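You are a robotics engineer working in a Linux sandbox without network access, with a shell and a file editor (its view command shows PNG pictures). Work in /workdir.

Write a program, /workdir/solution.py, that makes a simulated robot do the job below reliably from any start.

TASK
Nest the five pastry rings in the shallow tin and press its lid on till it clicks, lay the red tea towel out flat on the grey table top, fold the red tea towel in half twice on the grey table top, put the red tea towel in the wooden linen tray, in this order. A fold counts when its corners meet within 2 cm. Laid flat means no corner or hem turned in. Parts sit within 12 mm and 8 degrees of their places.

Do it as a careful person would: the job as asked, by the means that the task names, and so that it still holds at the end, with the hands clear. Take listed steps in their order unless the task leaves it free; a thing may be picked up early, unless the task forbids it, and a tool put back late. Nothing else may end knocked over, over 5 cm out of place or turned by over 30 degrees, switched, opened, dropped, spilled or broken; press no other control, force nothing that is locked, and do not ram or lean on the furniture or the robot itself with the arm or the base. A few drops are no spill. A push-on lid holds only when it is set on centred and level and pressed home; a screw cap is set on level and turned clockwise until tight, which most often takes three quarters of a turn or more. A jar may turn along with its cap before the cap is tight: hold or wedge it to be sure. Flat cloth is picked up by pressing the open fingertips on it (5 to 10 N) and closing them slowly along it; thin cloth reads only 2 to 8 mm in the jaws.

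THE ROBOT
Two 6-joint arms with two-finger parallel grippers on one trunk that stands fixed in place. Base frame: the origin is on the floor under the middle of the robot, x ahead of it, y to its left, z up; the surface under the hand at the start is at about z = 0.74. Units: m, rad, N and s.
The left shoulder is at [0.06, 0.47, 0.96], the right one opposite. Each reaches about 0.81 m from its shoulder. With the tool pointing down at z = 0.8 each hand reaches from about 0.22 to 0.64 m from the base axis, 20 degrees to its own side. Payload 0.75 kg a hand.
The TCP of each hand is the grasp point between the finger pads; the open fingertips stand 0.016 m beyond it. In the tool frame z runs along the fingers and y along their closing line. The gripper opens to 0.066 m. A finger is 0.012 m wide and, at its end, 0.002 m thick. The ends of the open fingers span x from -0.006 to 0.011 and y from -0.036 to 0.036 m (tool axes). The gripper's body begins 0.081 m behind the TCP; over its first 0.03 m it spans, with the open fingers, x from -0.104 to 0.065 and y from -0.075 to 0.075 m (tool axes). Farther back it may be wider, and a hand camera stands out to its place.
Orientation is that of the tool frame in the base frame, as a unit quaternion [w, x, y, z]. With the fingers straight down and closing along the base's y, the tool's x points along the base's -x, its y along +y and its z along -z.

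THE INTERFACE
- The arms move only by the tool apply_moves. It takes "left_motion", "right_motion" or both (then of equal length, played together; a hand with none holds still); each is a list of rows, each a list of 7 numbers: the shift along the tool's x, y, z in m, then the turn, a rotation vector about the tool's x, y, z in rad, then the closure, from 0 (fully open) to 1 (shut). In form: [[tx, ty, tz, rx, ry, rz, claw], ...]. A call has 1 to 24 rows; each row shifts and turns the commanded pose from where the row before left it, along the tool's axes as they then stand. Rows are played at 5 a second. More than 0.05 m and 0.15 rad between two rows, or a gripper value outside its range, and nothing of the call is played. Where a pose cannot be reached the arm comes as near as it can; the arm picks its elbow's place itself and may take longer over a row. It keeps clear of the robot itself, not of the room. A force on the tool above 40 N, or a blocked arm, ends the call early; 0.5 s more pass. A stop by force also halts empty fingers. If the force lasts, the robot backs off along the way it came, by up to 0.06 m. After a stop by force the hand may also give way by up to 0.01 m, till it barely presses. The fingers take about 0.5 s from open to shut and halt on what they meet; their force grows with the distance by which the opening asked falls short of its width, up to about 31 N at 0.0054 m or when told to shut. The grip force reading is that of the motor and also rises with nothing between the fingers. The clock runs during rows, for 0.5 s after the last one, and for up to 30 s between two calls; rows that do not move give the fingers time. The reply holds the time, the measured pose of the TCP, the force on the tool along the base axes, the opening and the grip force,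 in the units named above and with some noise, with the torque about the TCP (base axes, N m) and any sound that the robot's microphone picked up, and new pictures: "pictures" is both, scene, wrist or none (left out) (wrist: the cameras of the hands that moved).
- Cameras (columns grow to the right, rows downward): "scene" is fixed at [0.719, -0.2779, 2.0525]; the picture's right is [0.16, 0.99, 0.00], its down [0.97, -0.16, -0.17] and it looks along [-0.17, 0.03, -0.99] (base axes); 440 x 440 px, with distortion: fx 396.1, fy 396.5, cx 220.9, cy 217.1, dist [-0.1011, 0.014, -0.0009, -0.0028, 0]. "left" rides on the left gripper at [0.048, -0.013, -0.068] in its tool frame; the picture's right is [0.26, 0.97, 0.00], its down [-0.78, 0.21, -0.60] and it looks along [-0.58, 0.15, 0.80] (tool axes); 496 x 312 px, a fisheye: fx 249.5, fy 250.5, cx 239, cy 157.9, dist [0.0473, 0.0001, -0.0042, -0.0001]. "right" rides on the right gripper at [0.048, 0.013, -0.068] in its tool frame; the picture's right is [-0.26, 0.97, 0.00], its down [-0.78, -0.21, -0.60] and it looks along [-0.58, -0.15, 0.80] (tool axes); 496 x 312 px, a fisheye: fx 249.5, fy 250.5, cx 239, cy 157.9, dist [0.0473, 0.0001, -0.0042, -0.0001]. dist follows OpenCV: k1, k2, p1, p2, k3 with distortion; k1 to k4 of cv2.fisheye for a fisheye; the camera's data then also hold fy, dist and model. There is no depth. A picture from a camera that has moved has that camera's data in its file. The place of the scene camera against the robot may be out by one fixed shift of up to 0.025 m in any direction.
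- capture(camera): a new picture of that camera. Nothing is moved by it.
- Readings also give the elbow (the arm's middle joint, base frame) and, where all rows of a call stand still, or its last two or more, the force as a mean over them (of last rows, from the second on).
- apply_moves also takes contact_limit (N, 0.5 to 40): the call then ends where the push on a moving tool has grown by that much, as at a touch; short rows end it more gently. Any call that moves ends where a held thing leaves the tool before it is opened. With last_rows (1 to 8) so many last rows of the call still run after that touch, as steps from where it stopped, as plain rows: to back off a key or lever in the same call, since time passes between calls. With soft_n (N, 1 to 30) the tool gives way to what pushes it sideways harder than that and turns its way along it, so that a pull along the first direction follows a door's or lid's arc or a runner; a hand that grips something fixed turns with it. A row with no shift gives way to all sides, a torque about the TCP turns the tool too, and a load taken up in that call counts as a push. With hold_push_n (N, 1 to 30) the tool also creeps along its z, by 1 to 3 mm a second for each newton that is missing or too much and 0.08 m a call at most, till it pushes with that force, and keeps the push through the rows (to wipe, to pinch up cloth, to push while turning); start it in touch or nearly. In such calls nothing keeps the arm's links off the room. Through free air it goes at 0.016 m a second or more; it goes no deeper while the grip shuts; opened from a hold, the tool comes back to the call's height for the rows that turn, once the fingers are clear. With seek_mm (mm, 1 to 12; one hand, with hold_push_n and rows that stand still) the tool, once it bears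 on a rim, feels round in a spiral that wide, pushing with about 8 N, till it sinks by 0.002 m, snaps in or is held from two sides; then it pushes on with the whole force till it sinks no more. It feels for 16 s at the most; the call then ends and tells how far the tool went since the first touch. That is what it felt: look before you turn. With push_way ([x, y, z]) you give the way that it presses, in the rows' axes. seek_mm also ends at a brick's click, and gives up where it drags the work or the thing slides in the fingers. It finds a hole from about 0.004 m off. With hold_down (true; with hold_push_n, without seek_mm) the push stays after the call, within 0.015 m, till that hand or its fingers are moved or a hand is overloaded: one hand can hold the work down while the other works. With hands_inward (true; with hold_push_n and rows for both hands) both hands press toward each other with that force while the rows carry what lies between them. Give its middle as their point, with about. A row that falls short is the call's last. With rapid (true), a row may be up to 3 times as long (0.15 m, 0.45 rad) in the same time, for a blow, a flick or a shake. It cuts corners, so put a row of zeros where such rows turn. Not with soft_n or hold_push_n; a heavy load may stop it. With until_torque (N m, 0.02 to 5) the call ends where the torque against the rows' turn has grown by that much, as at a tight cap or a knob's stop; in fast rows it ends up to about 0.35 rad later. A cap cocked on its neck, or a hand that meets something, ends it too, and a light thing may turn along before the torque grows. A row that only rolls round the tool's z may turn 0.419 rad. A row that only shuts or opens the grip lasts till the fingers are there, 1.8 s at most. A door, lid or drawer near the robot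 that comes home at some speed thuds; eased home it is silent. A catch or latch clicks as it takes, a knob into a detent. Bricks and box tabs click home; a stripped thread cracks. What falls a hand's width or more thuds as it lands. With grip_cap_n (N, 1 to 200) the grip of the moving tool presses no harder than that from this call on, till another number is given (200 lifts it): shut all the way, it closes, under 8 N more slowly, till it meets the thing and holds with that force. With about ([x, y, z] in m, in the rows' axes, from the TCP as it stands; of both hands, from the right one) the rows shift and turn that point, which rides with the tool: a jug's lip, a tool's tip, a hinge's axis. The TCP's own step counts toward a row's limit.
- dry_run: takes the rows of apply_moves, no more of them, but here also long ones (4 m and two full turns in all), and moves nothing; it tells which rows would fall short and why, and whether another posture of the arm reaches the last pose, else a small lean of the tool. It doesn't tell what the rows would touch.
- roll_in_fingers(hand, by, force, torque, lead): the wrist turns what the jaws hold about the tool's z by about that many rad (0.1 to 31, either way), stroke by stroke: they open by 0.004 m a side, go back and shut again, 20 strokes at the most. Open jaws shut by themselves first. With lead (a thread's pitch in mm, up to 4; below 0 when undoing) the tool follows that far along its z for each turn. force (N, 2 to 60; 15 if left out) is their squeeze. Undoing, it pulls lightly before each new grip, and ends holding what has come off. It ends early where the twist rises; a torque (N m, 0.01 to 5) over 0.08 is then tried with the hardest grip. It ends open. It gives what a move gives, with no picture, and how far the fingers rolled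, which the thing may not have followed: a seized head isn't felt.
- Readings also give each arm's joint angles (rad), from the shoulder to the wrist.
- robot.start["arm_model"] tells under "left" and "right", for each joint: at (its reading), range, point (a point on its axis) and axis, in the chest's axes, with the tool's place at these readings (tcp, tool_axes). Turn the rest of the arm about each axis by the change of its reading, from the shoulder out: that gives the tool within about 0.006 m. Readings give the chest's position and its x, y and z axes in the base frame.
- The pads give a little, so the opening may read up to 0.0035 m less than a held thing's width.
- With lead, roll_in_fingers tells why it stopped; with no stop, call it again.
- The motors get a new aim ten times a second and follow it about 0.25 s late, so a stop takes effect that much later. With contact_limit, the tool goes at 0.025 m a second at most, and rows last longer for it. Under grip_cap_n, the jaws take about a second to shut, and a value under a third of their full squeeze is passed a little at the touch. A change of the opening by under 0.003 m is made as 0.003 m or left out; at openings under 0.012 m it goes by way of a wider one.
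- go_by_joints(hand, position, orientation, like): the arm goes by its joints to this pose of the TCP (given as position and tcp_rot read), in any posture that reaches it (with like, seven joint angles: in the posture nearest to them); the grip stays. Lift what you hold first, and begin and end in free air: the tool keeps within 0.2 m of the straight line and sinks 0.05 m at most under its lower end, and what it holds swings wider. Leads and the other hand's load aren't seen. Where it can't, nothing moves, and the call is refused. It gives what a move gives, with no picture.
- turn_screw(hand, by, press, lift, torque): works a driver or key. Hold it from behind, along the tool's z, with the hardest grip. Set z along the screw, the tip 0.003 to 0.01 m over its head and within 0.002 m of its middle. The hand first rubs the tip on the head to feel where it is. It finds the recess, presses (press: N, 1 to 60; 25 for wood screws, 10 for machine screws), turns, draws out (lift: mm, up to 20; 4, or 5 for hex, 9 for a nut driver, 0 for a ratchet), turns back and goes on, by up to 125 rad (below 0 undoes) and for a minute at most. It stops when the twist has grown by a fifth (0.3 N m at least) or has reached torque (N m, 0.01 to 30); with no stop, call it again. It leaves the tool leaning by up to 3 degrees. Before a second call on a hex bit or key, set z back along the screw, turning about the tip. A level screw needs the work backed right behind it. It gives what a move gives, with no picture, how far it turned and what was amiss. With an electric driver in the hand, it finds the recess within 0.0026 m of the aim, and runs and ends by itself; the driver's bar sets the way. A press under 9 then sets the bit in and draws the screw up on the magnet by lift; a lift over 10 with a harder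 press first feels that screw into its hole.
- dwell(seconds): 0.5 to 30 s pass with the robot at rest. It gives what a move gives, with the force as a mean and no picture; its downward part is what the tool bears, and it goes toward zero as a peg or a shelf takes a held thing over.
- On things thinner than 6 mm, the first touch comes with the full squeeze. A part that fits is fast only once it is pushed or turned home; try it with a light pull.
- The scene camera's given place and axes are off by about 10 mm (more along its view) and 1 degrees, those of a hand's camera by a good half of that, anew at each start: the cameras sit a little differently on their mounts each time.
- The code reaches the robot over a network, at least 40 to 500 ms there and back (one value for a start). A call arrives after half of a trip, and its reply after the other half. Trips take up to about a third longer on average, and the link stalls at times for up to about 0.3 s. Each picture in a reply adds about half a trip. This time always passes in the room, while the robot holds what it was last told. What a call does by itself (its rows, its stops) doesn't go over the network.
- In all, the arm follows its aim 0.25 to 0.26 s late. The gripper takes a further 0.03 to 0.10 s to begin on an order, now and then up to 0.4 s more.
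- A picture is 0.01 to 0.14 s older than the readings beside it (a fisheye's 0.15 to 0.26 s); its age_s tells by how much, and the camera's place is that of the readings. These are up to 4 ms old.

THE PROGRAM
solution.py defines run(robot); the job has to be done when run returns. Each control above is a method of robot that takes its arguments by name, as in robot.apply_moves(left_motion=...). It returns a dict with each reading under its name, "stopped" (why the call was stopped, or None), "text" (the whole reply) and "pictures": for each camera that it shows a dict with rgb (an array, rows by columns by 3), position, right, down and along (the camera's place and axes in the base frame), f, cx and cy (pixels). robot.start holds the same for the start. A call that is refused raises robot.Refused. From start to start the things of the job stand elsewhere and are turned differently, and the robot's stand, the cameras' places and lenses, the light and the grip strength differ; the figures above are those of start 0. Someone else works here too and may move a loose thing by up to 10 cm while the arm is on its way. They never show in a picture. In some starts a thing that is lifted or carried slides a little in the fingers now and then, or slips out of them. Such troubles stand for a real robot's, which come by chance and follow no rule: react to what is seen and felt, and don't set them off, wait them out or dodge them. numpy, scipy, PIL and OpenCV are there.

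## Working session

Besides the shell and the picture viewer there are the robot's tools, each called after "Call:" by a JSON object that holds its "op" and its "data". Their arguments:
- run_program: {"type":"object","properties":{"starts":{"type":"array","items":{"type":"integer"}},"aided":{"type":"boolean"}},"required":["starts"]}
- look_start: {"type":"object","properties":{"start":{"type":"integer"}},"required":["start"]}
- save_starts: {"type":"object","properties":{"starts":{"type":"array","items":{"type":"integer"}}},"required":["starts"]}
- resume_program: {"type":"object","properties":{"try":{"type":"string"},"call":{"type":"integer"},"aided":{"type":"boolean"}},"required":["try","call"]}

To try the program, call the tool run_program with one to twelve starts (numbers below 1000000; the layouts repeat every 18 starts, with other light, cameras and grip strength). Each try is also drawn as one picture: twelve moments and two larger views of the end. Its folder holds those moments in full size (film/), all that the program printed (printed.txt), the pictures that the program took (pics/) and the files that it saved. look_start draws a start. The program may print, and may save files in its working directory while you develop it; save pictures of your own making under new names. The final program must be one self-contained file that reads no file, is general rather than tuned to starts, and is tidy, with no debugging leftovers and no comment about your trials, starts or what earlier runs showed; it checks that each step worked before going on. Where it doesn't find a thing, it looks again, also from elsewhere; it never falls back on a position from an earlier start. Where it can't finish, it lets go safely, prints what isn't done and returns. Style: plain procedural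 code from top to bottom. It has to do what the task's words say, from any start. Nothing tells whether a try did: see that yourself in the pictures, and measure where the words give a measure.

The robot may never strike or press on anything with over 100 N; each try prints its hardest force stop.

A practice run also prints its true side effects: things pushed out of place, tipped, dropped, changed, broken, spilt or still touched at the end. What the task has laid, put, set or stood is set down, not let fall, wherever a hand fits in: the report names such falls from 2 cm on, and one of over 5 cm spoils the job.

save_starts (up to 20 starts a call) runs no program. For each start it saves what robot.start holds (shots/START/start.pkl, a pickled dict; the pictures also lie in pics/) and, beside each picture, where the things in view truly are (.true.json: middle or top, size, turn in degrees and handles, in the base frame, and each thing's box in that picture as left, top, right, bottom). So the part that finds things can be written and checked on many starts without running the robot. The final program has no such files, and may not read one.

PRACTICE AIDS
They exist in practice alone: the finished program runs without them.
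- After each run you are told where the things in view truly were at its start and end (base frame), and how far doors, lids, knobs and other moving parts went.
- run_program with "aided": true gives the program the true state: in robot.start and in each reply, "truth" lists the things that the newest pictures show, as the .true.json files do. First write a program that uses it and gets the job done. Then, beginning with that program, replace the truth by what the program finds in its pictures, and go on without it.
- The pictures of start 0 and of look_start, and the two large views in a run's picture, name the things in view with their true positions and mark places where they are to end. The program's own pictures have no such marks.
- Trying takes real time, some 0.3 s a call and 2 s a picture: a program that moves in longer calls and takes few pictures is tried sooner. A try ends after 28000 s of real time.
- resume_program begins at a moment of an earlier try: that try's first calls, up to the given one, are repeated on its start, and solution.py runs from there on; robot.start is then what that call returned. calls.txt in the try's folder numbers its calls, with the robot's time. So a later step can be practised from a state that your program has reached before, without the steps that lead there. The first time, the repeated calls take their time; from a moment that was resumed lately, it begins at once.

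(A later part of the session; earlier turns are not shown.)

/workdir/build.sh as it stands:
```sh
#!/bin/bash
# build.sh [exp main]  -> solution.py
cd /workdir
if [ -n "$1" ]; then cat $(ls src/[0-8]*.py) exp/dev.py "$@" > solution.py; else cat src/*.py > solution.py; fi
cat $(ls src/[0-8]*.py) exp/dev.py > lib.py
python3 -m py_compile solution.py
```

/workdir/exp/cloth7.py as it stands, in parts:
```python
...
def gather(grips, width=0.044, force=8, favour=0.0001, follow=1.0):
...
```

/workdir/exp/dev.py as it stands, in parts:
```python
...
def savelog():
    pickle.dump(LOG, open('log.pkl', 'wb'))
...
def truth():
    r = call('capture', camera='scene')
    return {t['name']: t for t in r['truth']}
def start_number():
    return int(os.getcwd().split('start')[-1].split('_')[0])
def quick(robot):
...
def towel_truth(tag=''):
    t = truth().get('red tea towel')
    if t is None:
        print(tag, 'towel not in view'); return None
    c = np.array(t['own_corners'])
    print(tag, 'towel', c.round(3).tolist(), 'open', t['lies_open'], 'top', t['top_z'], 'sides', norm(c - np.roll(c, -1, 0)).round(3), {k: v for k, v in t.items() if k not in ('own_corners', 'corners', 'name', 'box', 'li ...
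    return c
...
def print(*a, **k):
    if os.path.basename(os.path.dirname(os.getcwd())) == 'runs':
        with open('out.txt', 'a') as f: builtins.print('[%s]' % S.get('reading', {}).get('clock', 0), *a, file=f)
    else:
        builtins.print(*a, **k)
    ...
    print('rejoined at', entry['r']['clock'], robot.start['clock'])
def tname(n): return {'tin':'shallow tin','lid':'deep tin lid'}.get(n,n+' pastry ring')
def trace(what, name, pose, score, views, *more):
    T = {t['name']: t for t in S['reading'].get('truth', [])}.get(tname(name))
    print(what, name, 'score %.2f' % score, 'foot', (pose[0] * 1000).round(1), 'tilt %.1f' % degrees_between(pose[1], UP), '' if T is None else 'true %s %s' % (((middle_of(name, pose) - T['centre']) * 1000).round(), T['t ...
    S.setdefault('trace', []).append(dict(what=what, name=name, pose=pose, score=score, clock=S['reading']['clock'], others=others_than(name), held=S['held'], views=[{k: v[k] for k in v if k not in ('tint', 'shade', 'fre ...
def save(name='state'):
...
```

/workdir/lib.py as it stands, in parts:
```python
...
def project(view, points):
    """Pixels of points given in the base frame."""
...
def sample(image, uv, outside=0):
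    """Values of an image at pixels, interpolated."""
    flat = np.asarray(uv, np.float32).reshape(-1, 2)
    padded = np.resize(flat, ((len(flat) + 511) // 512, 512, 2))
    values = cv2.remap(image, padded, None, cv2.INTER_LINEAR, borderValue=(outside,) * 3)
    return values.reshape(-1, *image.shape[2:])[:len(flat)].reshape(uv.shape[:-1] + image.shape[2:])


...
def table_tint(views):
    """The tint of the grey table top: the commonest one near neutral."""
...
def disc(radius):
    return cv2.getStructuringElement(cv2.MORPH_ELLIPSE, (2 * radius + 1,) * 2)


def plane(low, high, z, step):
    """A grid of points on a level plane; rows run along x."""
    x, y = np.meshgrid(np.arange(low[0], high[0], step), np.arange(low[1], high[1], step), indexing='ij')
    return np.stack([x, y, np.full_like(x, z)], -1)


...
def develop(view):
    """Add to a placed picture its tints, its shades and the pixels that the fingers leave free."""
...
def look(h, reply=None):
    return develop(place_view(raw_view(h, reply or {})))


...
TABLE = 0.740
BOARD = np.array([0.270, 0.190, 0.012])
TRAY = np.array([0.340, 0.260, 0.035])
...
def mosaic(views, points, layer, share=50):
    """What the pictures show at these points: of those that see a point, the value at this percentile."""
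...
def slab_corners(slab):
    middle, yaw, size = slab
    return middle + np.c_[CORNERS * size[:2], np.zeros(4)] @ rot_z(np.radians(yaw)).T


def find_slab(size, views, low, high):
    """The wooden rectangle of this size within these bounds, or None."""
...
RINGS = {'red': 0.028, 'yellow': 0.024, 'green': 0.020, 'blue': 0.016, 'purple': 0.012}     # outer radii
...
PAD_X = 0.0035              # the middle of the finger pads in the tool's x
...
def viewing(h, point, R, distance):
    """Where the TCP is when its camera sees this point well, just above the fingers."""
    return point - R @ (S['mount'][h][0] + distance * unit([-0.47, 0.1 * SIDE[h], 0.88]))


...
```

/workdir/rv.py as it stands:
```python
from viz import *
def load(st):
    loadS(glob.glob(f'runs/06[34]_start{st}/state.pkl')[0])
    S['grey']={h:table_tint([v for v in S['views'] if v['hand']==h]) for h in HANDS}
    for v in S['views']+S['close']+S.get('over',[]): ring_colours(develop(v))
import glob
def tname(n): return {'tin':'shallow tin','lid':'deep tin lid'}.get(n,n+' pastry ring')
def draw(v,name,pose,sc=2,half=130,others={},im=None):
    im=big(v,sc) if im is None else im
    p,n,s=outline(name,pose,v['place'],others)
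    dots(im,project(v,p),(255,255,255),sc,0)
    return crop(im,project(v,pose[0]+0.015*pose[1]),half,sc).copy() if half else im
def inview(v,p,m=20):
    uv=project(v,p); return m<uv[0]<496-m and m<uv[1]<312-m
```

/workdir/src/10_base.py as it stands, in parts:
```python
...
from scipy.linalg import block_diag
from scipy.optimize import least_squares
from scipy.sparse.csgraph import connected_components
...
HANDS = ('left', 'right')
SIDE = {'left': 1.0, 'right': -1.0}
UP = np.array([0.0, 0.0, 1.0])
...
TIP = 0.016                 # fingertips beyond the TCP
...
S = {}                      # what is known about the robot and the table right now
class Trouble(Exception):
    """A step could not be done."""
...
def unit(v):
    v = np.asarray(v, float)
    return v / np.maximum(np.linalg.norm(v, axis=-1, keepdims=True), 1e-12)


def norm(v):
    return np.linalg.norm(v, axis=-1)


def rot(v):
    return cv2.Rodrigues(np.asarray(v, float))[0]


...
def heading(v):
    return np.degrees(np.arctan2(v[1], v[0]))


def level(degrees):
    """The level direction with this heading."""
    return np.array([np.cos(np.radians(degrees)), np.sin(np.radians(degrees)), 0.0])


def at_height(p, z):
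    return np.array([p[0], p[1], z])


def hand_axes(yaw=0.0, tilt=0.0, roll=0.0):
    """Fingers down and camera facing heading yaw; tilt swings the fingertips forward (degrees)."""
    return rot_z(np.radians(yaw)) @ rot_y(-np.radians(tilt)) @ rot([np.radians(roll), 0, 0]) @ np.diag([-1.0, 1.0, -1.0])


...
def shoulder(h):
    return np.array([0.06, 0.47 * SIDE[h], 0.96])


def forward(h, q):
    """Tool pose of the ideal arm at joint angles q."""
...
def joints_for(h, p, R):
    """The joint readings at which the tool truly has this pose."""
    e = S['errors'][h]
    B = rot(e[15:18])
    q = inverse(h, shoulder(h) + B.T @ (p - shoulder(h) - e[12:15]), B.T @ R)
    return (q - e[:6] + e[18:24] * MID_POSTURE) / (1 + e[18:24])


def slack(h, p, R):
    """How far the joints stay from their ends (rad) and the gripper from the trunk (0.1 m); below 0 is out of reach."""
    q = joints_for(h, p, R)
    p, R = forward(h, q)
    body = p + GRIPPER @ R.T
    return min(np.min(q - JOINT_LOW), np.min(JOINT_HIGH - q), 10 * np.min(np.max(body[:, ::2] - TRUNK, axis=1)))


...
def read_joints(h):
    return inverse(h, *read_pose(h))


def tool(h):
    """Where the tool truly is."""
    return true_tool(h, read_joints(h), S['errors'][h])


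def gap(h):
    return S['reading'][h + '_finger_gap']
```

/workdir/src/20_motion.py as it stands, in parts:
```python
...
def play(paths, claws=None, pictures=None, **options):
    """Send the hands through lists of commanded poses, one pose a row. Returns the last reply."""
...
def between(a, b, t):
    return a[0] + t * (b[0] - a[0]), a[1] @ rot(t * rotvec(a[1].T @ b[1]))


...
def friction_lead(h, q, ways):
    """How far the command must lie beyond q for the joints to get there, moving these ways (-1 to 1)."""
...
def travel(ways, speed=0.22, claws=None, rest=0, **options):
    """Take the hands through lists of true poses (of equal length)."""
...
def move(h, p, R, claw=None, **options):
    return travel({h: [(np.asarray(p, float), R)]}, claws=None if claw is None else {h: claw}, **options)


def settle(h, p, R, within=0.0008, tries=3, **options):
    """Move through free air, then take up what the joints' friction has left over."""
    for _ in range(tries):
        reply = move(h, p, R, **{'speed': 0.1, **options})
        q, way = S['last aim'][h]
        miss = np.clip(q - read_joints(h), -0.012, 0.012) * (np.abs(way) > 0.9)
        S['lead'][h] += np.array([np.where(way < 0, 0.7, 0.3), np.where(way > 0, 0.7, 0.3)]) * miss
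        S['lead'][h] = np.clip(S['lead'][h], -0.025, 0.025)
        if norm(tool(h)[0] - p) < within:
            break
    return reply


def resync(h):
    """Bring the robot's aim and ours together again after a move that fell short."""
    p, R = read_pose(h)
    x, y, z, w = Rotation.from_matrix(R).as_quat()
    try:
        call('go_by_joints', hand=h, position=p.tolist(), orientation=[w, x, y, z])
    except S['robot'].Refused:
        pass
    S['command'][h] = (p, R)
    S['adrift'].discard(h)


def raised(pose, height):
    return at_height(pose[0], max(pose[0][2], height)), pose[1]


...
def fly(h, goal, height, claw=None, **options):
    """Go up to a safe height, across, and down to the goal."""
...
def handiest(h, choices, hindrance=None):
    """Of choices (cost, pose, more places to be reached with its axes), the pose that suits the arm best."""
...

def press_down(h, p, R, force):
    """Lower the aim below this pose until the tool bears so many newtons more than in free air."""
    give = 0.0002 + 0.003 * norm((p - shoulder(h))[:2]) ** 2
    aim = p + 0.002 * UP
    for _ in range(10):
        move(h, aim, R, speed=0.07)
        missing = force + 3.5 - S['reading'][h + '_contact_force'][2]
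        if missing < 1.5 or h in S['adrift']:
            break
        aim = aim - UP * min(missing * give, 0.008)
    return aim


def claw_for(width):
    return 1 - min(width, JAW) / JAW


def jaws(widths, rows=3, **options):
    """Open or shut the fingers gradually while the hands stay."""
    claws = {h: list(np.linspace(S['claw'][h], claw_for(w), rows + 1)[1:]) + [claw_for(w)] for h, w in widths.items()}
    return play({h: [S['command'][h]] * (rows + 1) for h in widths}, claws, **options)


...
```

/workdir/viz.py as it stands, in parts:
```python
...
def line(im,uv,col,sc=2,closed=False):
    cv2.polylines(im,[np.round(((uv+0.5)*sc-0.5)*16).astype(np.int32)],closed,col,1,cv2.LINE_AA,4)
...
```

```bash
cd /workdir
cat > src/70_cloth.py <<'E'


# ---------------------------------------------------------------- seeing the towel

TOWEL = np.array([0.51, 0.35])
CLOTH_TOP = TABLE + 0.003


def cloth_pixels(view, points, step):
    """For points of a level plane: whether this picture shows them, and whether it shows the towel there."""
    uv = project(view, points)
    t, light = sample(view['tint'], uv), np.exp(sample(view['shade'], uv)[..., 1]) - 25
    redness = cv2.GaussianBlur(t[..., 0] + 0.6 * t[..., 1], (0, 0), 0.0008 / step)
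    seen = sample(view['free'], uv) > 0.99
    red = cv2.morphologyEx(((redness > 0.33) & seen & (t[..., 1] > -0.45)).astype(np.uint8), cv2.MORPH_OPEN, disc(1))
    near = seen & (cv2.dilate(red, disc(int(0.022 / step))) > 0)
    grey = near & (np.abs(redness) < 0.04)
    table = np.percentile(light[grey], 60) if grey.any() else 0
    pale = near & (redness > 0.05) & (t[..., 1] > -0.17) & (light > 1.06 * table)
    cloth = cv2.morphologyEx(((red > 0) | pale).astype(np.uint8), cv2.MORPH_CLOSE, disc(int(0.004 / step)))
    cloth = cv2.morphologyEx(ndimage.binary_fill_holes(cloth).astype(np.uint8), cv2.MORPH_OPEN, disc(int(0.002 / step)))
    dark = cv2.dilate(((light < 0.45 * table) & (cloth == 0)).astype(np.uint8), disc(2))
    return seen & (dark == 0), cloth


def chart(views, low, high, z=CLOTH_TOP, step=0.001):
    """A map of a level plane: 1 on the towel, 0 off it and 0.5 where no picture tells."""
    points = plane(low, high, z, step)
    total, weights = 0.5e-9, 1e-9
    for view in views:
        seen, cloth = cloth_pixels(view, points, step)
        ray = view['place'] - points
        weight = seen * (ray[..., 2] / norm(ray) ** 3) ** 2
        total, weights = total + weight * cloth, weights + weight
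    return dict(points=points, step=step, cloth=(total / weights).astype(np.float32))


def on_chart(plan, points):
    return sample(plan['cloth'], ((points[..., :2] - plan['points'][0, 0, :2]) / plan['step'])[..., ::-1], 0.5)


def find_corner(plan, guess, inward, radius=0.04):
    """The towel's corner near this place that opens about this way: its tip, its middle heading and a score."""
    plan = dict(plan, cloth=cv2.GaussianBlur(plan['cloth'], (0, 0), 0.0015 / plan['step']))
    along = np.arange(0.004, 0.05, 0.003)[:, None]

    def score(tip, first, last):
        total = 0
        for way, side in ((first, 90), (last, -90)):
            hem = tip[..., None, :] + along * level(way)
            for offset in (0.003, 0.012, -0.003, -0.012):
                total = total + np.sign(offset) * on_chart(plan, hem + offset * level(way + side)).mean(-1) / 4
        return total

    tips = plane(guess - radius, guess + radius, plan['points'][0, 0, 2], 0.003).reshape(-1, 3)
    ways = inward + np.arange(-48, 49, 8)
    scores = np.array([score(tips, way - 45, way + 45) for way in ways])
    i, j = np.unravel_index(scores.argmax(), scores.shape)
    start = np.r_[1000 * tips[j, :2], ways[i] - 45, ways[i] + 45]
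    fit = minimize(lambda x: 2e-4 * (x[3] - x[2] - 90) ** 2 - score(at_height(x / 1000, 0), x[2], x[3]), start,
                   method='Nelder-Mead', options=dict(initial_simplex=np.r_[[start], start + 3 * np.eye(4)], xatol=0.1))
    corner = at_height(fit.x / 1000, tips[0, 2]), fit.x[2:].mean(), -fit.fun
    keep_chart(plan, [corner])
    return corner


def towel_outline(plan):
    """The points of the largest patch of towel on a map."""
    labels, count = ndimage.label(plan['cloth'] > 0.6)
    sizes = np.bincount(labels.ravel())[1:]
    if not count or sizes.max() * plan['step'] ** 2 < 0.01:
        raise Trouble('the towel was not found')
    return plan['points'][labels == 1 + sizes.argmax()]


def outermost(points, way):
    return points[np.argmax(points @ level(way))]


def find_back(views):
    """How far ahead the table top is clear: up to the first edge that runs across it behind the towel."""
    points = plane((0.66, -0.32), (0.86, 0.04), TABLE, 0.002)
    shade = mosaic(views, points, lambda view: view['shade'][..., 2])
    edges = np.median(np.abs(shade[4:] - shade[:-4]) * (shade[4:] * shade[:-4] > 0), axis=1)
    print('back', points[2 + np.argmax(np.r_[edges[:-1] > 0.06, True]), 0, 0], edges.round(2)[20:80:2])
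    return points[2 + np.argmax(np.r_[edges[:-1] > 0.06, True]), 0, 0]


# ---------------------------------------------------------------- handling cloth

PAD = np.array([PAD_X, 0.0, TIP])       # the middle between the fingertips, in the tool's axes
REST = {'left': (np.array([0.30, 0.24, 0.97]), hand_axes(-40)), 'right': (np.array([0.30, -0.40, 0.97]), hand_axes(20))}


def tips(h):
    p, R = tool(h)
    return p + R @ PAD


def reaching(h, point, yaw):
    """The tool pose with the fingertips at this point and this heading, leaning no more than the reach needs."""
    outward, best = level(heading(point - shoulder(h))), (-np.inf, None)
    near = norm((point - shoulder(h))[:2]) < 0.6 and point[0] < 0.3
    for tilt in np.radians(np.arange(0, 112, 2)):
        z = np.sin(tilt) * (level(180) if near and point[2] < 0.9 else outward) - np.cos(tilt) * UP
        y = unit(np.cross(level(yaw), z))
        R = np.array([np.cross(y, z), y, z]).T
        best = max(best, (slack(h, point - R @ PAD, R), (point - R @ PAD, R)), key=lambda choice: choice[0])
        if best[0] > 0.1:
            break
    return best[1]


def rest_hand(h):
    fly(h, REST[h], 0.9, claw=0)


def view_from_above(h, point, distance, yaw):
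    """A picture of a point of the table, taken as nearly from straight above as the arm allows."""
    choices = []
    for turn in (0, -20, 20, -40, 40):
        for tilt in range(-25, 41, 5):
            R = hand_axes(yaw + turn, tilt)
            choices.append((abs(turn) / 40 + (tilt + 25) / 20, (viewing(h, point, R, distance), R), []))
    return look(h, fly(h, handiest(h, choices), 0.84, claw=0, rest=2, pictures='wrist'))


def see_corner(h, guess, inward, yaw, z=CLOTH_TOP):
    view = view_from_above(h, at_height(guess, z) + 0.02 * level(inward), 0.19, yaw)
    S['charted'] = view
    return find_corner(chart([view], guess - 0.11, guess + 0.11, z), guess, inward)


def settle_both(poses, within=0.0015, tries=2, **options):
    """Like settle, for one or both hands at once."""
    for _ in range(tries):
        reply = travel({h: [pose] for h, pose in poses.items()}, **{'speed': 0.1, **options})
        for h in poses:
            learn_friction(h)
        if all(norm(tool(h)[0] - poses[h][0]) < within for h in poses):
            break
    return reply


def bear_down(poses, force):
    """Lower the aims below these poses until each tool bears so many newtons more than in free air."""
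    aims, lowering = {h: p + 0.002 * UP for h, (p, R) in poses.items()}, list(poses)
    for _ in range(10):
        travel({h: [(aims[h], poses[h][1])] for h in lowering}, speed=0.07)
        for h in list(lowering):
            missing = force + 3.5 - S['reading'][h + '_contact_force'][2]
            give = 0.0002 + 0.003 * norm((aims[h] - shoulder(h))[:2]) ** 2
            if missing < 1.5 or h in S['adrift']:
                lowering.remove(h)
            else:
                aims[h] = aims[h] - UP * min(missing * give, 0.008)
        if not lowering:
            break
    return aims


def slide(h, start, end, yaw, force=5):
    """Press the shut fingertips on the cloth and draw it along the table."""
    first, last = reaching(h, start, yaw), reaching(h, end, yaw)
    fly(h, (first[0] + 0.05 * UP, first[1]), 0.82, claw=1)
    depth = bear_down({h: first}, force)[h] - first[0]
    travel({h: [(p + depth, R) for p, R in (between(first, last, t) for t in (0.5, 1.0))]}, speed=0.08)
    move(h, last[0] + 0.04 * UP, last[1])


def work_jaws(hands, widths):
    """Take the fingers through these openings, one a row. The hands stir a little so that no row waits."""
    stirs = [0.001 * (k % 2) * UP for k in range(len(widths))][::-1]
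    play({h: [(S['command'][h][0] + stir, S['command'][h][1]) for stir in stirs] for h in hands},
         {h: [claw_for(w) for w in widths] for h in hands})


def squeeze(hands):
    """Fingers that halt early on cloth are opened a little and shut again until they hold it firmly."""
    for _ in range(3):
        weak = [h for h in hands if S['reading'][h + '_grip_force'] < 14]
        if not weak:
            break
        work_jaws(weak, [max(0.0035, *(gap(h) + 0.0005 for h in weak))] * 2)
        work_jaws(weak, [0.0] * 2)


def has_cloth(h):
    return 0.0008 < gap(h) < 0.012


def pinching_pose(h, point, inward, side):
    """The fingertips round this point, closing along a heading; the hand leans along the ridge if it has to."""
    choices = []
    for tilt in range(-40, 41, 5):
        R = rot(np.radians(0.7) * np.cross(level(inward), UP)) @ hand_axes(inward + side, tilt)
        choices.append((abs(tilt) / 20, (point - R @ PAD, R), [point - R @ PAD - 0.012 * UP]))
    return handiest(h, choices)


def pinch(poses, width=0.044, force=8):
    """Press the open fingertips on the cloth, shut them along it and lift a little."""
    for h, (p, R) in poses.items():
        fly(h, (p + 0.05 * UP, R), 0.82, claw=claw_for(width))
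    settle_both({h: (p + 0.02 * UP, R) for h, (p, R) in poses.items()})
    bear_down(poses, force)
    work_jaws(poses, [*np.linspace(width, 0.012, 9)[1:], 0.0, 0.0, 0.0])
    squeeze(poses)
    travel({h: [(at_height(p, tool(h)[0][2] + 0.02), R)] for h, (p, R) in poses.items()}, speed=0.08)
    print('pinched', [(h, gap(h), S['reading'][h + '_grip_force']) for h in poses])


def holding_poses(marks, half):
    """Poses of both hands that hold an edge, for marks (x, y, z and the heading across the edge) of its middle."""
    poses = {h: [reaching(h, np.array(middle) + half * level(ahead + 90 * SIDE[h]), ahead + S['facing'][h])
                 for *middle, ahead in marks] for h in HANDS}
    print('least slack', [round(min(slack(h, *p) for p in poses[h]), 2) for h in HANDS])
    return poses


def carry(marks, half, **options):
    """Take the edge that both hands hold through these marks, the hands ending twice half apart."""
    across = tips('left') - tips('right')
    marks = np.array([[*(tips('left') + tips('right')) / 2, heading(across) - 90], *marks])
    dense = np.concatenate([np.linspace(a, b, int(max(norm(b[:3] - a[:3]) / 0.04, abs(b[3] - a[3]) / 15)) + 2)[1:]
                            for a, b in zip(marks, marks[1:])])
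    reply = travel(holding_poses(dense, half), **{'speed': 0.2, **options})
    if not all(has_cloth(h) for h in HANDS):
        raise Trouble('the towel slipped out of the fingers')
    return reply


def sweep(marks, half):
    """Take the held edge through these marks quickly, one a row."""
    paths = {}
    for h, poses in holding_poses(marks, half).items():
        q = [read_joints(h)] + [joints_for(h, *pose) for pose in poses]
        paths[h] = [forward(h, b + friction_lead(h, b, (b - a) / 0.01)) for a, b in zip(q, q[1:])]
    play(paths, rapid=True)


def release(hands=HANDS):
    jaws({h: 0.05 for h in hands}, rows=3)
    travel({h: [(tool(h)[0] + 0.08 * UP, tool(h)[1])] for h in hands}, speed=0.12)
E
python3 - <<'E'
import re
p='/workdir/src/10_base.py'; s=open(p).read()
s=s.replace("from scipy.optimize import least_squares","from scipy.optimize import least_squares, minimize"); open(p,'w').write(s)
p='/workdir/src/20_motion.py'; s=open(p).read()
old=s[s.index("def settle("):s.index("def resync(")]
new='''def learn_friction(h):
    """Take what the last move through free air left over into the lead of later ones."""
    q, way = S['last aim'][h]
    miss = np.clip(q - read_joints(h), -0.012, 0.012) * (np.abs(way) > 0.9)
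    S['lead'][h] += np.array([np.where(way < 0, 0.7, 0.3), np.where(way > 0, 0.7, 0.3)]) * miss
    S['lead'][h] = np.clip(S['lead'][h], -0.025, 0.025)


def settle_both(poses, within=0.0015, tries=2, **options):
    """Move one or both hands through free air, then take up what the joints' friction has left over."""
    for _ in range(tries):
        reply = travel({h: [pose] for h, pose in poses.items()}, **{'speed': 0.1, **options})
        for h in poses:
            learn_friction(h)
        if all(norm(tool(h)[0] - p) < within for h, (p, R) in poses.items()):
            break
    return reply


def settle(h, p, R, within=0.0008, tries=3, **options):
    return settle_both({h: (p, R)}, within, tries, **options)


'''
s=s.replace(old,new)
old=s[s.index("def press_down("):s.index("def claw_for(")]
s=s.replace(old,'')
open(p,'w').write(s)
p='/workdir/src/70_cloth.py'; s=open(p).read()
old=s[s.index("def settle_both("):s.index("def bear_down(")]
s=s.replace(old,''); open(p,'w').write(s)
E
grep -n "press_down\|settle(.*claw" src/*.py
cat > src/80_towel.py <<'E'


# ---------------------------------------------------------------- spreading, folding and putting away the towel

HALF_GRIP = 0.148           # half the distance of the hands that hold a short edge by its corners
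TAIL = np.array([0.025, 0.027])     # how far within its place a pinched corner is let go, along and across


def table_views(places, distance=0.33):
    return [view_from_above('right', at_height(place, TABLE), distance, yaw) for *place, yaw in places]


def find_tray():
    for shift in (0.0, 0.06):
        views = table_views([(0.33 + shift, -0.40 - shift, 10), (0.52 - shift, -0.40 - shift, 10), (0.42, -0.60, -10)])
        tray = find_slab(TRAY, views, (0.1, -0.9), (0.8, -0.05))
        if tray:
            print('tray', tray[:2])
            return tray
    raise Trouble('the linen tray was not found')


def draw_tray(tray, distance):
    """Draw the tray so far to the left (or, below 0, to the right) with the fingertips inside its leading wall."""
    middle, yaw, _ = tray
    way = level(yaw + 90) * np.sign(level(yaw + 90)[1] * distance)
    start = at_height(middle + (TRAY[1] / 2 - 0.025) * way, TABLE + 0.017)
    end = start + 0.017 * way + [0, distance, 0]
    first, last = (reaching('right', point, 0) for point in (start, end))
    fly('right', first, 0.84, claw=1)
    travel({'right': [reaching('right', start + 0.017 * way, 0), last]}, speed=0.06)
    travel({'right': [(last[0] - 0.008 * way, last[1]), (last[0] - 0.008 * way + 0.07 * UP, last[1])]}, speed=0.1)


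def clear_lane():
    """Choose where the towel is to lie, beside the board, and draw the tray out of the way."""
    left = min(*slab_corners(S['board'])[:, 1], S['things']['tin'][0][1] - 0.036, 0.11)
    S['lane'] = left - 0.018 - TOWEL[1] / 2
    S['tray home'] = tray = find_tray()
    for _ in range(3):
        overlap = slab_corners(tray)[:, 1].max() - (S['lane'] - TOWEL[1] / 2 - 0.02)
        print('lane', S['lane'], 'overlap', overlap)
        if overlap < 0:
            return
        draw_tray(tray, -overlap - 0.012)
        tray = find_tray()
    raise Trouble('the tray would not move aside')


def survey_lane():
    views = table_views([(0.30, S['lane'], 10), (0.47, S['lane'] - 0.05, 20), (0.66, S['lane'], 20)])
    S['charted'] = views
    return views, chart(views, (0.16, S['lane'] - 0.3), (0.84, S['lane'] + 0.26), step=0.002)


def pinch_corners(guesses):
    """Pinch up the two near corners of the towel, each across its diagonal."""
    S['facing'] = {'left': 45, 'right': -45}
    for _ in range(4):
        poses = {}
        for h in HANDS:
            if not has_cloth(h):
                guesses[h], inward, score = see_corner(h, guesses[h], -45 * SIDE[h], 0)
                print('corner', h, guesses[h], inward, score)
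                poses[h] = pinching_pose(h, guesses[h] + 0.029 * level(inward), inward, 90 * SIDE[h])
                move(h, *raised(poses[h], 0.82))
        pinch(poses)
        if all(has_cloth(h) for h in HANDS):
            return
    raise Trouble('a corner of the towel could not be pinched up')


def draw_out_corners(corners, near):
    """Draw the two near corners of the crumpled towel apart so that they lie flat."""
    for h in ('right', 'left'):
        tip, inward, score = see_corner(h, corners[h], -45 * SIDE[h], 0)
        print('crumpled corner', h, tip, inward, score)
        goal = np.array([near + 0.02, S['lane'] + 0.15 * SIDE[h], CLOTH_TOP])
        slide(h, tip + 0.018 * level(inward), goal + 0.018 * level(-45 * SIDE[h]), 0)
        corners[h] = goal
        rest_hand(h)


def swing_out(near):
    """Swing the hanging towel away from the robot, and draw it back until it lies flat with its near edge here."""
    y, far = S['lane'], near + 0.40
    while slack('left', *reaching('left', np.array([far, y + HALF_GRIP, TABLE + 0.51]), 45)) < 0.03:
        far -= 0.005
    print('far', far)
    carry([(0.34, y, TABLE + 0.15, 0), (far - 0.245, y, TABLE + 0.51, 0)], HALF_GRIP, rest=8)
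    towel_truth('hang')
    sweep([(far - back, y, TABLE + z, 0) for back, z in ((0.165, 0.51), (0.085, 0.51), (0.005, 0.51), (0.0, 0.51),
                                                         (0.005, 0.48), (0.025, 0.41), (0.065, 0.34), (0.115, 0.28))], HALF_GRIP)
    towel_truth('swung')
    carry([(near + 0.125, y, TABLE + 0.13, 0), (near + 0.035, y, TABLE + 0.05, 0), (near + 0.015, y, TABLE + 0.03, 0),
           (near + TAIL[0], y, TABLE + 0.02, 0)], HALF_GRIP, speed=0.12)
    towel_truth('laid')
    release()


def measure_flat(plan):
    """The four corners of the towel, from the near left one round, and whether it lies flat between them."""
    outline = towel_outline(plan)
    found = [find_corner(plan, outermost(outline, way + 180), way, 0.03) for way in (-45, 45, 135, -135)]
    corners = np.array([tip for tip, _, _ in found])
    sides = norm(corners - np.roll(corners, -1, axis=0))
    filled = [on_chart(plan, tip + np.array([[0.007], [0.012]]) * level(way)).min() for tip, way, _ in found]
    area = len(outline) * plan['step'] ** 2 / TOWEL.prod()
    print('flat?', corners[:, :2].round(3).tolist(), 'sides', sides, 'filled', np.round(filled, 2), 'area', area, 'scores', np.round([f[2] for f in found], 2))
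    return corners, bool(np.all(sides > TOWEL[[1, 0, 1, 0]] - 0.02) and min(filled) > 0.4 and area > 0.94)


def spread_towel():
    """Lay the towel out flat. Returns its corners."""
    views, plan = survey_lane()
    near = np.clip(find_back(views) - TOWEL[0] - 0.04, 0.215, 0.25)
    for _ in range(3):
        outline = towel_outline(plan)
        corners = {h: outermost(outline, 135 * SIDE[h]) for h in HANDS}
        if norm(corners['left'] - corners['right']) < 0.28:
            draw_out_corners(corners, near)
        towel_truth('drawn out')
        pinch_corners(corners)
        swing_out(near)
        rest_hand('left')
        _, plan = survey_lane()
        towel_truth('flat')
        corners, flat = measure_flat(plan)
        if flat:
            return corners
    raise Trouble('the towel would not lie flat')
E
cat >> exp/dev.py <<'E'
def keep_chart(plan, corners=()):
    views = S.get('charted'); views = views if isinstance(views, list) else [views]
    P = plan['points']; best = np.zeros(P.shape[:2]); im = np.zeros(P.shape[:2] + (3,), np.uint8)
    for v in views:
        uv = project(v, P); d = v['place'] - P; w = ((sample(v['free'], uv) > 0.99) + 1e-3) * d[..., 2] / norm(d) ** 3
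        m = w > best; im[m] = sample(v['rgb'], uv)[m]; best = np.maximum(best, w)
    im = im[:, :, ::-1].copy(); c = (plan['cloth'] > 0.55).astype(np.uint8)
    im[(c - cv2.erode(c, disc(1))) > 0] = (0, 255, 0)
    for tip, way, sc in corners:
        for an in (way - 45, way + 45):
            cv2.line(im, *[tuple((((q[:2] - P[0, 0, :2]) / plan['step'])[::-1]).round().astype(int).tolist()) for q in (tip, tip + 0.05 * level(an))], (255, 255, 0), 1)
    im = np.ascontiguousarray(im[::-1, ::-1])
    cv2.putText(im, '%d ' % S['reading']['clock'] + ' '.join('%.2f' % c[2] for c in corners), (3, 14), 0, 0.45, (0, 255, 255), 1)
    S.setdefault('charts', []).append(im)
def prepare(robot):
    quick(robot)
    S['grey'] = {h: table_tint([v for v in S['views'] if v['hand'] == h]) for h in HANDS}
    for v in S['views']: develop(v)
def towel_truth(tag=''):
    if 'truth' not in S['robot'].start: return None
    t = truth().get('red tea towel')
    if t is None:
        print(tag, 'towel not in view'); return None
    c = np.array(t['own_corners'])
    print(tag, 'towel', c.round(3).tolist(), 'open', t['lies_open'], 'top', t['top_z'])
    return c
def skip_rings():
    S['board'] = find_slab(BOARD, S['views'], (0.1, -0.1), (0.7, 0.5))
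    import json, glob
    for f in glob.glob('/workdir/shots/%d/pics/*.true.json' % (start_number() % 18)) + glob.glob('/workdir/shots/%d/pics/*.true.json' % (start_number() % 18 + 18)):
        for t in json.load(open(f))['things']:
            if t['name'] == 'shallow tin': S['things']['tin'] = (np.array(t['centre']), UP)
def save(name='state'):
    slim = lambda v: {k: v[k] for k in v if k not in ('tint', 'shade', 'free', 'with held', *RINGS)}
    pickle.dump({k: ([slim(x) for x in v] if k in ('views', 'pics', 'over') else v) for k, v in S.items() if k not in ('robot', 'charted')}, open(name + '.pkl', 'wb'))
    print('saved', name, 'at call', S.get('n'), 'clock', S['reading']['clock'])
E
cat > exp/e50.py <<'E'
import traceback
def run(robot):
    prepare(robot); S['limit'] = 260
    try:
        skip_rings()
        rest_hand('left')
        clear_lane()
        corners = spread_towel()
        print('DONE')
    except Exception:
        print(traceback.format_exc())
    save(); savelog()
E
./build.sh exp/e50.py; cat > t71.py <<'E'
from rv import *
for st in (36,38,41,43,50):
    load(st); S['reading']={'clock':0}
    vs=[v for v in S['views'] if v['hand']=='right']
    print(st, find_back(vs))
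    S['charted']=vs
    t=time.time(); pl=chart(vs[-3:],(0.16,-0.4),(0.84,0.16),step=0.002); o=towel_outline(pl); print(time.time()-t,[outermost(o,w) for w in (135,-135)])
    print(find_corner(pl,outermost(o,-135),45), time.time()-t)
E
python3 t71.py
```

```text
back 0.7300000000000001 [0.01 0.01 0.02 0.03 0.04 0.05 0.06 0.07 0.08 0.04 0.12 0.31 0.22 0.05 0.06 0.08 0.05 0.03 0.02 0.01 0.03 0.05 0.08 0.1  0.11 0.08 0.05 0.03 0.04 0.03]
36 0.7300000000000001
0.09615802764892578 [array([ 0.262, -0.096,  0.743]), array([ 0.302, -0.29 ,  0.743])]
(array([ 0.3034, -0.2932,  0.743 ]), np.float64(64.07720085860524), np.float64(0.9185322879710851)) 0.40784573554992676
back 0.7320000000000001 [0.01 0.01 0.01 0.02 0.03 0.04 0.05 0.07 0.09 0.09 0.04 0.2  0.38 0.18 0.03 0.08 0.08 0.03 0.01 0.01 0.01 0.03 0.06 0.06 0.07 0.06 0.05 0.05 0.03 0.02]
38 0.7320000000000001
0.08188199996948242 [array([ 0.264, -0.092,  0.743]), array([ 0.308, -0.288,  0.743])]
(array([ 0.3048, -0.2894,  0.743 ]), np.float64(61.95122724471723), np.float64(0.9202997967646777)) 0.37284159660339355
back 0.7780000000000001 [0.01 0.01 0.01 0.01 0.01 0.01 0.01 0.01 0.01 0.01 0.01 0.01 0.01 0.01 0.02 0.02 0.03 0.04 0.06 0.07 0.06 0.06 0.08 0.25 0.25 0.05 0.03 0.05 0.03 0.01]
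41 0.7780000000000001
0.08730745315551758 [array([0.316, 0.008, 0.743]), array([ 0.354, -0.192,  0.743])]
(array([ 0.3529, -0.1961,  0.743 ]), np.float64(64.83768593320175), np.float64(0.9081299767642376)) 0.36847686767578125
back 0.7900000000000001 [0.01 0.01 0.01 0.01 0.01 0.01 0.01 0.01 0.01 0.01 0.01 0.01 0.01 0.01 0.01 0.01 0.02 0.03 0.04 0.04 0.05 0.06 0.07 0.04 0.05 0.05 0.14 0.04 0.05 0.01]
43 0.7900000000000001
0.0886387825012207 [array([ 0.314, -0.04 ,  0.743]), array([ 0.356, -0.236,  0.743])]
(array([ 0.3548, -0.2383,  0.743 ]), np.float64(63.91398174644146), np.float64(0.916870382156084)) 0.39321184158325195
back 0.7840000000000001 [0.01 0.01 0.01 0.01 0.01 0.01 0.01 0.01 0.01 0.01 0.   0.   0.   0.01 0.01 0.01 0.02 0.02 0.03 0.05 0.06 0.08 0.09 0.06 0.04 0.24 0.11 0.05 0.03 0.03]
50 0.7840000000000001
0.08350706100463867 [array([ 0.312, -0.04 ,  0.743]), array([ 0.354, -0.214,  0.743])]
(array([ 0.3488, -0.217 ,  0.743 ]), np.float64(49.759957400695505), np.float64(0.7642249439805006)) 0.3940587043762207
```

```bash
cd /workdir; python3 - <<'E'
p='/workdir/src/70_cloth.py'; s=open(p).read()
a=s.index("    print('back'"); b=s.index("# ---------------------------------------------------------------- handling cloth")
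s=s[:a]+"    return points[2 + np.argmax(np.r_[edges[:-1] > 0.045, True]), 0, 0] + 0.018\n\n\n"+s[b:]
s=s.replace("up to the first edge that runs across it behind the towel.","up to the first shadow and edge that run across it.")
open(p,'w').write(s)
p='/workdir/src/80_towel.py'; s=open(p).read()
s=s.replace("    for _ in range(3):\n        outline = towel_outline(plan)","    print('near', near, find_back(views))\n    for _ in range(3):\n        outline = towel_outline(plan)")
open(p,'w').write(s)
E
sed -i "s/S\['limit'\] = 260/S['limit'] = 200/" exp/e50.py; ./build.sh exp/e50.py
```

```text
(no output)
```

Call:
{"op": "run_program", "data": {"starts": [36,38,41,43,46,50], "aided": true}}

```text
start 36: the program ran to its end; ended at 184 s after 91 calls; force stops 0; side effects: linen tray was pushed out of place; picture: runs/069_start36/film.png
truly, at the start (base frame, m): shallow tin middle [0.339, 0.064, 0.759], turned 12.0 degrees; purple pastry ring middle [0.43, 0.159, 0.767], turned 83.0 degrees; blue pastry ring middle [0.223, 0.054, 0.767], turned -85.0 degrees; green pastry ring middle [0.226, 0.109, 0.767], turned 100.0 degrees; yellow pastry ring middle [0.298, 0.187, 0.767], turned 65.0 degrees; red pastry ring middle [0.439, 0.094, 0.767], turned 114.0 degrees; deep tin lid middle [0.594, 0.084, 0.772], turned 84.0 degrees; red tea towel middle [0.387, -0.171, 0.757], its own corners [[0.265, -0.097, 0.77], [0.3, -0.291, 0.741], [0.528, -0.259, 0.755], [0.511, -0.104, 0.741]], 25% lying open; grey table top top [0.548, -0.173, 0.74], turned -90.0 degrees; linen tray top [0.399, -0.49, 0.746], turned -100.0 degrees; pastry board middle [0.311, 0.111, 0.746], turned -85.0 degrees; wooden linen tray middle [0.399, -0.49, 0.757], turned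 -100.0 degrees; wooden coaster middle [0.548, 0.128, 0.744], turned -83.0 degrees
truly, at the end (base frame, m): shallow tin middle [0.339, 0.064, 0.759], turned 12.0 degrees; purple pastry ring middle [0.43, 0.159, 0.767], turned 83.0 degrees; blue pastry ring middle [0.223, 0.054, 0.767], turned -85.0 degrees; green pastry ring middle [0.226, 0.109, 0.767], turned 100.0 degrees; yellow pastry ring middle [0.298, 0.187, 0.767], turned 65.0 degrees; red pastry ring middle [0.439, 0.094, 0.767], turned 114.0 degrees; deep tin lid middle [0.594, 0.084, 0.772], turned 84.0 degrees; red tea towel middle [0.444, -0.179, 0.742], its own corners [[0.193, -0.011, 0.741], [0.21, -0.349, 0.741], [0.695, -0.353, 0.744], [0.684, -0.002, 0.742]], 98% lying open; grey table top top [0.548, -0.173, 0.74], turned -90.0 degrees; linen tray top [0.395, -0.548, 0.746], turned -97.0 degrees; pastry board middle [0.311, 0.111, 0.746], turned -85.0 degrees; blue washing tub middle [0.536, 0.331, 0.772], turned -89.0 degrees; wooden coaster middle [0.548, 0.128, 0.744], turned -83.0 degrees; icing leaflet middle [0.837, -0.403, 0.873], turned -90.0 degrees; candle leaflet middle [0.837, 0.057, 0.873], turned -90.0 degrees; wooden linen tray middle [0.395, -0.548, 0.757], turned -97.0 degrees

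start 38: the program ran to its end; ended at 175 s after 85 calls; force stops 0; side effects: gingham is still touched; picture: runs/069_start38/film.png
truly, at the start (base frame, m): shallow tin middle [0.259, 0.143, 0.759], turned 101.0 degrees; purple pastry ring middle [0.431, 0.162, 0.767], turned -24.0 degrees; blue pastry ring middle [0.413, 0.212, 0.767], turned 146.0 degrees; green pastry ring middle [0.266, 0.226, 0.767], turned 68.0 degrees; yellow pastry ring middle [0.345, 0.186, 0.767], turned -91.0 degrees; red pastry ring middle [0.366, 0.052, 0.767], turned 147.0 degrees; deep tin lid middle [0.546, 0.066, 0.773], turned -76.0 degrees; red tea towel middle [0.387, -0.171, 0.757], its own corners [[0.265, -0.097, 0.77], [0.3, -0.291, 0.741], [0.528, -0.259, 0.755], [0.511, -0.104, 0.741]], 25% lying open; grey table top top [0.548, -0.173, 0.74], turned -90.0 degrees; linen tray top [0.385, -0.451, 0.746], turned -92.0 degrees; pastry board middle [0.339, 0.131, 0.746], turned -91.0 degrees; wooden coaster middle [0.554, 0.122, 0.744], turned -100.0 degrees; wooden linen tray middle [0.385, -0.451, 0.757], turned -92.0 degrees; blue washing tub middle [0.568, 0.342, 0.772], turned -90.0 degrees
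truly, at the end (base frame, m): shallow tin middle [0.259, 0.143, 0.759], turned 101.0 degrees; purple pastry ring middle [0.431, 0.162, 0.767], turned -24.0 degrees; blue pastry ring middle [0.413, 0.212, 0.767], turned 146.0 degrees; green pastry ring middle [0.266, 0.226, 0.767], turned 68.0 degrees; yellow pastry ring middle [0.345, 0.186, 0.767], turned -91.0 degrees; red pastry ring middle [0.366, 0.053, 0.767], turned 146.0 degrees; deep tin lid middle [0.546, 0.066, 0.773], turned -76.0 degrees; red tea towel middle [0.433, -0.147, 0.742], its own corners [[0.168, 0.015, 0.741], [0.206, -0.287, 0.758], [0.688, -0.315, 0.745], [0.68, 0.036, 0.741]], 99% lying open; grey table top top [0.548, -0.173, 0.74], turned -90.0 degrees; linen tray top [0.385, -0.496, 0.746], turned -90.0 degrees; pastry board middle [0.339, 0.131, 0.746], turned -91.0 degrees; wooden linen tray middle [0.385, -0.496, 0.757], turned -90.0 degrees; wooden coaster middle [0.554, 0.122, 0.744], turned -100.0 degrees

start 41: the program ran to its end; ended at 202 s after 96 calls; force stops 0; side effects: linen tray was pushed out of place; picture: runs/069_start41/film.png
truly, at the start (base frame, m): shallow tin middle [0.338, 0.166, 0.759], turned -108.0 degrees; purple pastry ring middle [0.456, 0.371, 0.752], turned 179.0 degrees; blue pastry ring middle [0.243, 0.141, 0.761], turned 46.0 degrees; green pastry ring middle [0.257, 0.271, 0.767], turned -37.0 degrees; yellow pastry ring middle [0.371, 0.332, 0.767], turned -79.0 degrees; red pastry ring middle [0.486, 0.227, 0.767], turned -75.0 degrees; deep tin lid middle [0.625, 0.229, 0.771], turned 159.0 degrees; red tea towel middle [0.437, -0.071, 0.757], its own corners [[0.315, 0.003, 0.77], [0.35, -0.191, 0.741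], [0.578, -0.159, 0.755], [0.561, -0.004, 0.741]], 25% lying open; grey table top top [0.598, -0.073, 0.74], turned -90.0 degrees; linen tray top [0.438, -0.357, 0.746], turned -74.0 degrees; pastry board middle [0.376, 0.244, 0.746], turned -92.0 degrees; wooden coaster middle [0.585, 0.176, 0.744], turned -92.0 degrees; wooden linen tray middle [0.438, -0.357, 0.757], turned -74.0 degrees; blue washing tub middle [0.618, 0.442, 0.772], turned -90.0 degrees
truly, at the end (base frame, m): shallow tin middle [0.338, 0.166, 0.759], turned -108.0 degrees; purple pastry ring middle [0.456, 0.371, 0.752], turned 179.0 degrees; blue pastry ring middle [0.243, 0.141, 0.761], turned 46.0 degrees; green pastry ring middle [0.257, 0.271, 0.767], turned -37.0 degrees; yellow pastry ring middle [0.371, 0.332, 0.767], turned -79.0 degrees; red pastry ring middle [0.486, 0.227, 0.767], turned -75.0 degrees; deep tin lid middle [0.625, 0.229, 0.771], turned 159.0 degrees; red tea towel middle [0.476, -0.078, 0.742], its own corners [[0.242, 0.083, 0.741], [0.232, -0.248, 0.741], [0.73, -0.249, 0.745], [0.722, 0.103, 0.741]], 99% lying open; grey table top top [0.598, -0.073, 0.74], turned -90.0 degrees; linen tray top [0.452, -0.453, 0.746], turned -77.0 degrees; pastry board middle [0.376, 0.244, 0.746], turned -92.0 degrees; wooden coaster middle [0.585, 0.176, 0.744], turned -92.0 degrees; blue washing tub middle [0.618, 0.442, 0.772], turned -90.0 degrees

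start 43: the program ran to its end; ended at 203 s after 95 calls; force stops 0; side effects: none; picture: runs/069_start43/film.png
truly, at the start (base frame, m): shallow tin middle [0.401, 0.094, 0.759], turned -3.0 degrees; purple pastry ring middle [0.465, 0.269, 0.767], turned 14.0 degrees; blue pastry ring middle [0.29, 0.167, 0.767], turned -96.0 degrees; green pastry ring middle [0.25, 0.262, 0.767], turned -18.0 degrees; yellow pastry ring middle [0.323, 0.269, 0.767], turned -131.0 degrees; red pastry ring middle [0.487, 0.156, 0.767], turned 73.0 degrees; deep tin lid middle [0.595, 0.187, 0.775], turned 37.0 degrees; red tea towel middle [0.437, -0.121, 0.757], its own corners [[0.315, -0.047, 0.77], [0.35, -0.241, 0.741], [0.578, -0.209, 0.755], [0.561, -0.054, 0.741]], 25% lying open; grey table top top [0.598, -0.123, 0.74], turned -90.0 degrees; linen tray top [0.422, -0.475, 0.746], turned -81.0 degrees; pastry board middle [0.378, 0.187, 0.746], turned -90.0 degrees; wooden linen tray middle [0.422, -0.475, 0.757], turned -81.0 degrees; wooden coaster middle [0.614, 0.172, 0.744], turned -68.0 degrees
truly, at the end (base frame, m): shallow tin middle [0.401, 0.094, 0.759], turned -3.0 degrees; purple pastry ring middle [0.465, 0.269, 0.767], turned 14.0 degrees; blue pastry ring middle [0.29, 0.167, 0.767], turned -96.0 degrees; green pastry ring middle [0.25, 0.262, 0.767], turned -18.0 degrees; yellow pastry ring middle [0.323, 0.269, 0.767], turned -131.0 degrees; red pastry ring middle [0.487, 0.156, 0.767], turned 73.0 degrees; deep tin lid middle [0.595, 0.187, 0.775], turned 37.0 degrees; red tea towel middle [0.478, -0.132, 0.741], its own corners [[0.232, 0.041, 0.743], [0.232, -0.293, 0.741], [0.73, -0.31, 0.743], [0.728, 0.04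, 0.741]], 99% lying open; grey table top top [0.598, -0.123, 0.74], turned -90.0 degrees; linen tray top [0.427, -0.506, 0.746], turned -82.0 degrees; pastry board middle [0.378, 0.187, 0.746], turned -90.0 degrees; wooden linen tray middle [0.427, -0.506, 0.757], turned -82.0 degrees; wooden coaster middle [0.614, 0.172, 0.744], turned -68.0 degrees

start 46: the program ran to its end; ended at 202 s after 96 calls; force stops 0; side effects: linen tray was pushed out of place; gingham is still touched; picture: runs/069_start46/film.png
truly, at the start (base frame, m): shallow tin middle [0.297, 0.083, 0.757], turned -64.0 degrees; purple pastry ring middle [0.306, 0.219, 0.767], turned -155.0 degrees; blue pastry ring middle [0.301, 0.168, 0.767], turned -133.0 degrees; green pastry ring middle [0.281, 0.278, 0.767], turned -109.0 degrees; yellow pastry ring middle [0.389, 0.269, 0.767], turned 112.0 degrees; red pastry ring middle [0.476, 0.136, 0.767], turned -92.0 degrees; deep tin lid middle [0.636, 0.139, 0.773], turned -176.0 degrees; red tea towel middle [0.437, -0.121, 0.757], its own corners [[0.315, -0.048, 0.77], [0.35, -0.241, 0.741], [0.578, -0.209, 0.755], [0.561, -0.054, 0.741]], 25% lying open; grey table top top [0.598, -0.123, 0.74], turned -90.0 degrees; linen tray top [0.455, -0.428, 0.746], turned -114.0 degrees; pastry board middle [0.382, 0.183, 0.746], turned -92.0 degrees; wooden linen tray middle [0.455, -0.428, 0.757], turned -114.0 degrees
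truly, at the end (base frame, m): shallow tin middle [0.297, 0.083, 0.757], turned -64.0 degrees; purple pastry ring middle [0.306, 0.219, 0.767], turned -155.0 degrees; blue pastry ring middle [0.301, 0.168, 0.767], turned -133.0 degrees; green pastry ring middle [0.281, 0.278, 0.767], turned -109.0 degrees; yellow pastry ring middle [0.389, 0.269, 0.767], turned 112.0 degrees; red pastry ring middle [0.476, 0.136, 0.767], turned -92.0 degrees; deep tin lid middle [0.636, 0.139, 0.773], turned -176.0 degrees; red tea towel middle [0.473, -0.145, 0.742], its own corners [[0.211, 0.017, 0.741], [0.251, -0.294, 0.755], [0.731, -0.311, 0.746], [0.717, 0.039, 0.746]], 99% lying open; grey table top top [0.598, -0.123, 0.74], turned -90.0 degrees; linen tray top [0.437, -0.532, 0.746], turned -106.0 degrees; pastry board middle [0.382, 0.183, 0.746], turned -92.0 degrees; wooden linen tray middle [0.437, -0.532, 0.757], turned -106.0 degrees; wooden coaster middle [0.61, 0.193, 0.744], turned -71.0 degrees

start 50: the program ran to its end; ended at 159 s after 71 calls; force stops 0; side effects: linen tray was pushed out of place; picture: runs/069_start50/film.png
truly, at the start (base frame, m): shallow tin middle [0.374, 0.134, 0.759], turned -91.0 degrees; purple pastry ring middle [0.454, 0.172, 0.767], turned 32.0 degrees; blue pastry ring middle [0.269, 0.157, 0.767], turned 13.0 degrees; green pastry ring middle [0.257, 0.238, 0.767], turned -57.0 degrees; yellow pastry ring middle [0.352, 0.262, 0.767], turned -173.0 degrees; red pastry ring middle [0.489, 0.081, 0.764], turned 83.0 degrees; deep tin lid middle [0.638, 0.173, 0.774], turned -11.0 degrees; red tea towel middle [0.438, -0.12, 0.758], its own corners [[0.315, -0.048, 0.77], [0.348, -0.216,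 0.777], [0.578, -0.209, 0.755], [0.561, -0.054, 0.741]], 24% lying open; grey table top top [0.598, -0.123, 0.74], turned -90.0 degrees; linen tray top [0.414, -0.355, 0.746], turned -96.0 degrees; pastry board middle [0.374, 0.179, 0.746], turned -91.0 degrees; wooden coaster middle [0.594, 0.201, 0.744], turned -122.0 degrees; wooden linen tray middle [0.414, -0.355, 0.757], turned -96.0 degrees
truly, at the end (base frame, m): shallow tin middle [0.374, 0.134, 0.759], turned -91.0 degrees; purple pastry ring middle [0.454, 0.172, 0.767], turned 32.0 degrees; blue pastry ring middle [0.269, 0.157, 0.767], turned 13.0 degrees; green pastry ring middle [0.257, 0.238, 0.767], turned -57.0 degrees; yellow pastry ring middle [0.352, 0.262, 0.767], turned -173.0 degrees; red pastry ring middle [0.493, 0.086, 0.764], turned 75.0 degrees; deep tin lid middle [0.638, 0.173, 0.774], turned -11.0 degrees; red tea towel middle [0.48, -0.108, 0.742], its own corners [[0.223, 0.068, 0.741], [0.229, -0.267, 0.741], [0.728, -0.291, 0.743], [0.733, 0.059, 0.742]], 98% lying open; grey table top top [0.598, -0.123, 0.74], turned -90.0 degrees; pastry board middle [0.374, 0.179, 0.746], turned -91.0 degrees; wooden coaster middle [0.594, 0.201, 0.744], turned -122.0 degrees; wooden linen tray middle [0.408, -0.46, 0.757], turned -93.0 degrees; blue washing tub middle [0.624, 0.388, 0.772], turned -91.0 degrees; icing leaflet middle [0.887, -0.353, 0.873], turned -90.0 degrees; candle leaflet middle [0.887, 0.107, 0.873], turned -90.0 degrees
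```

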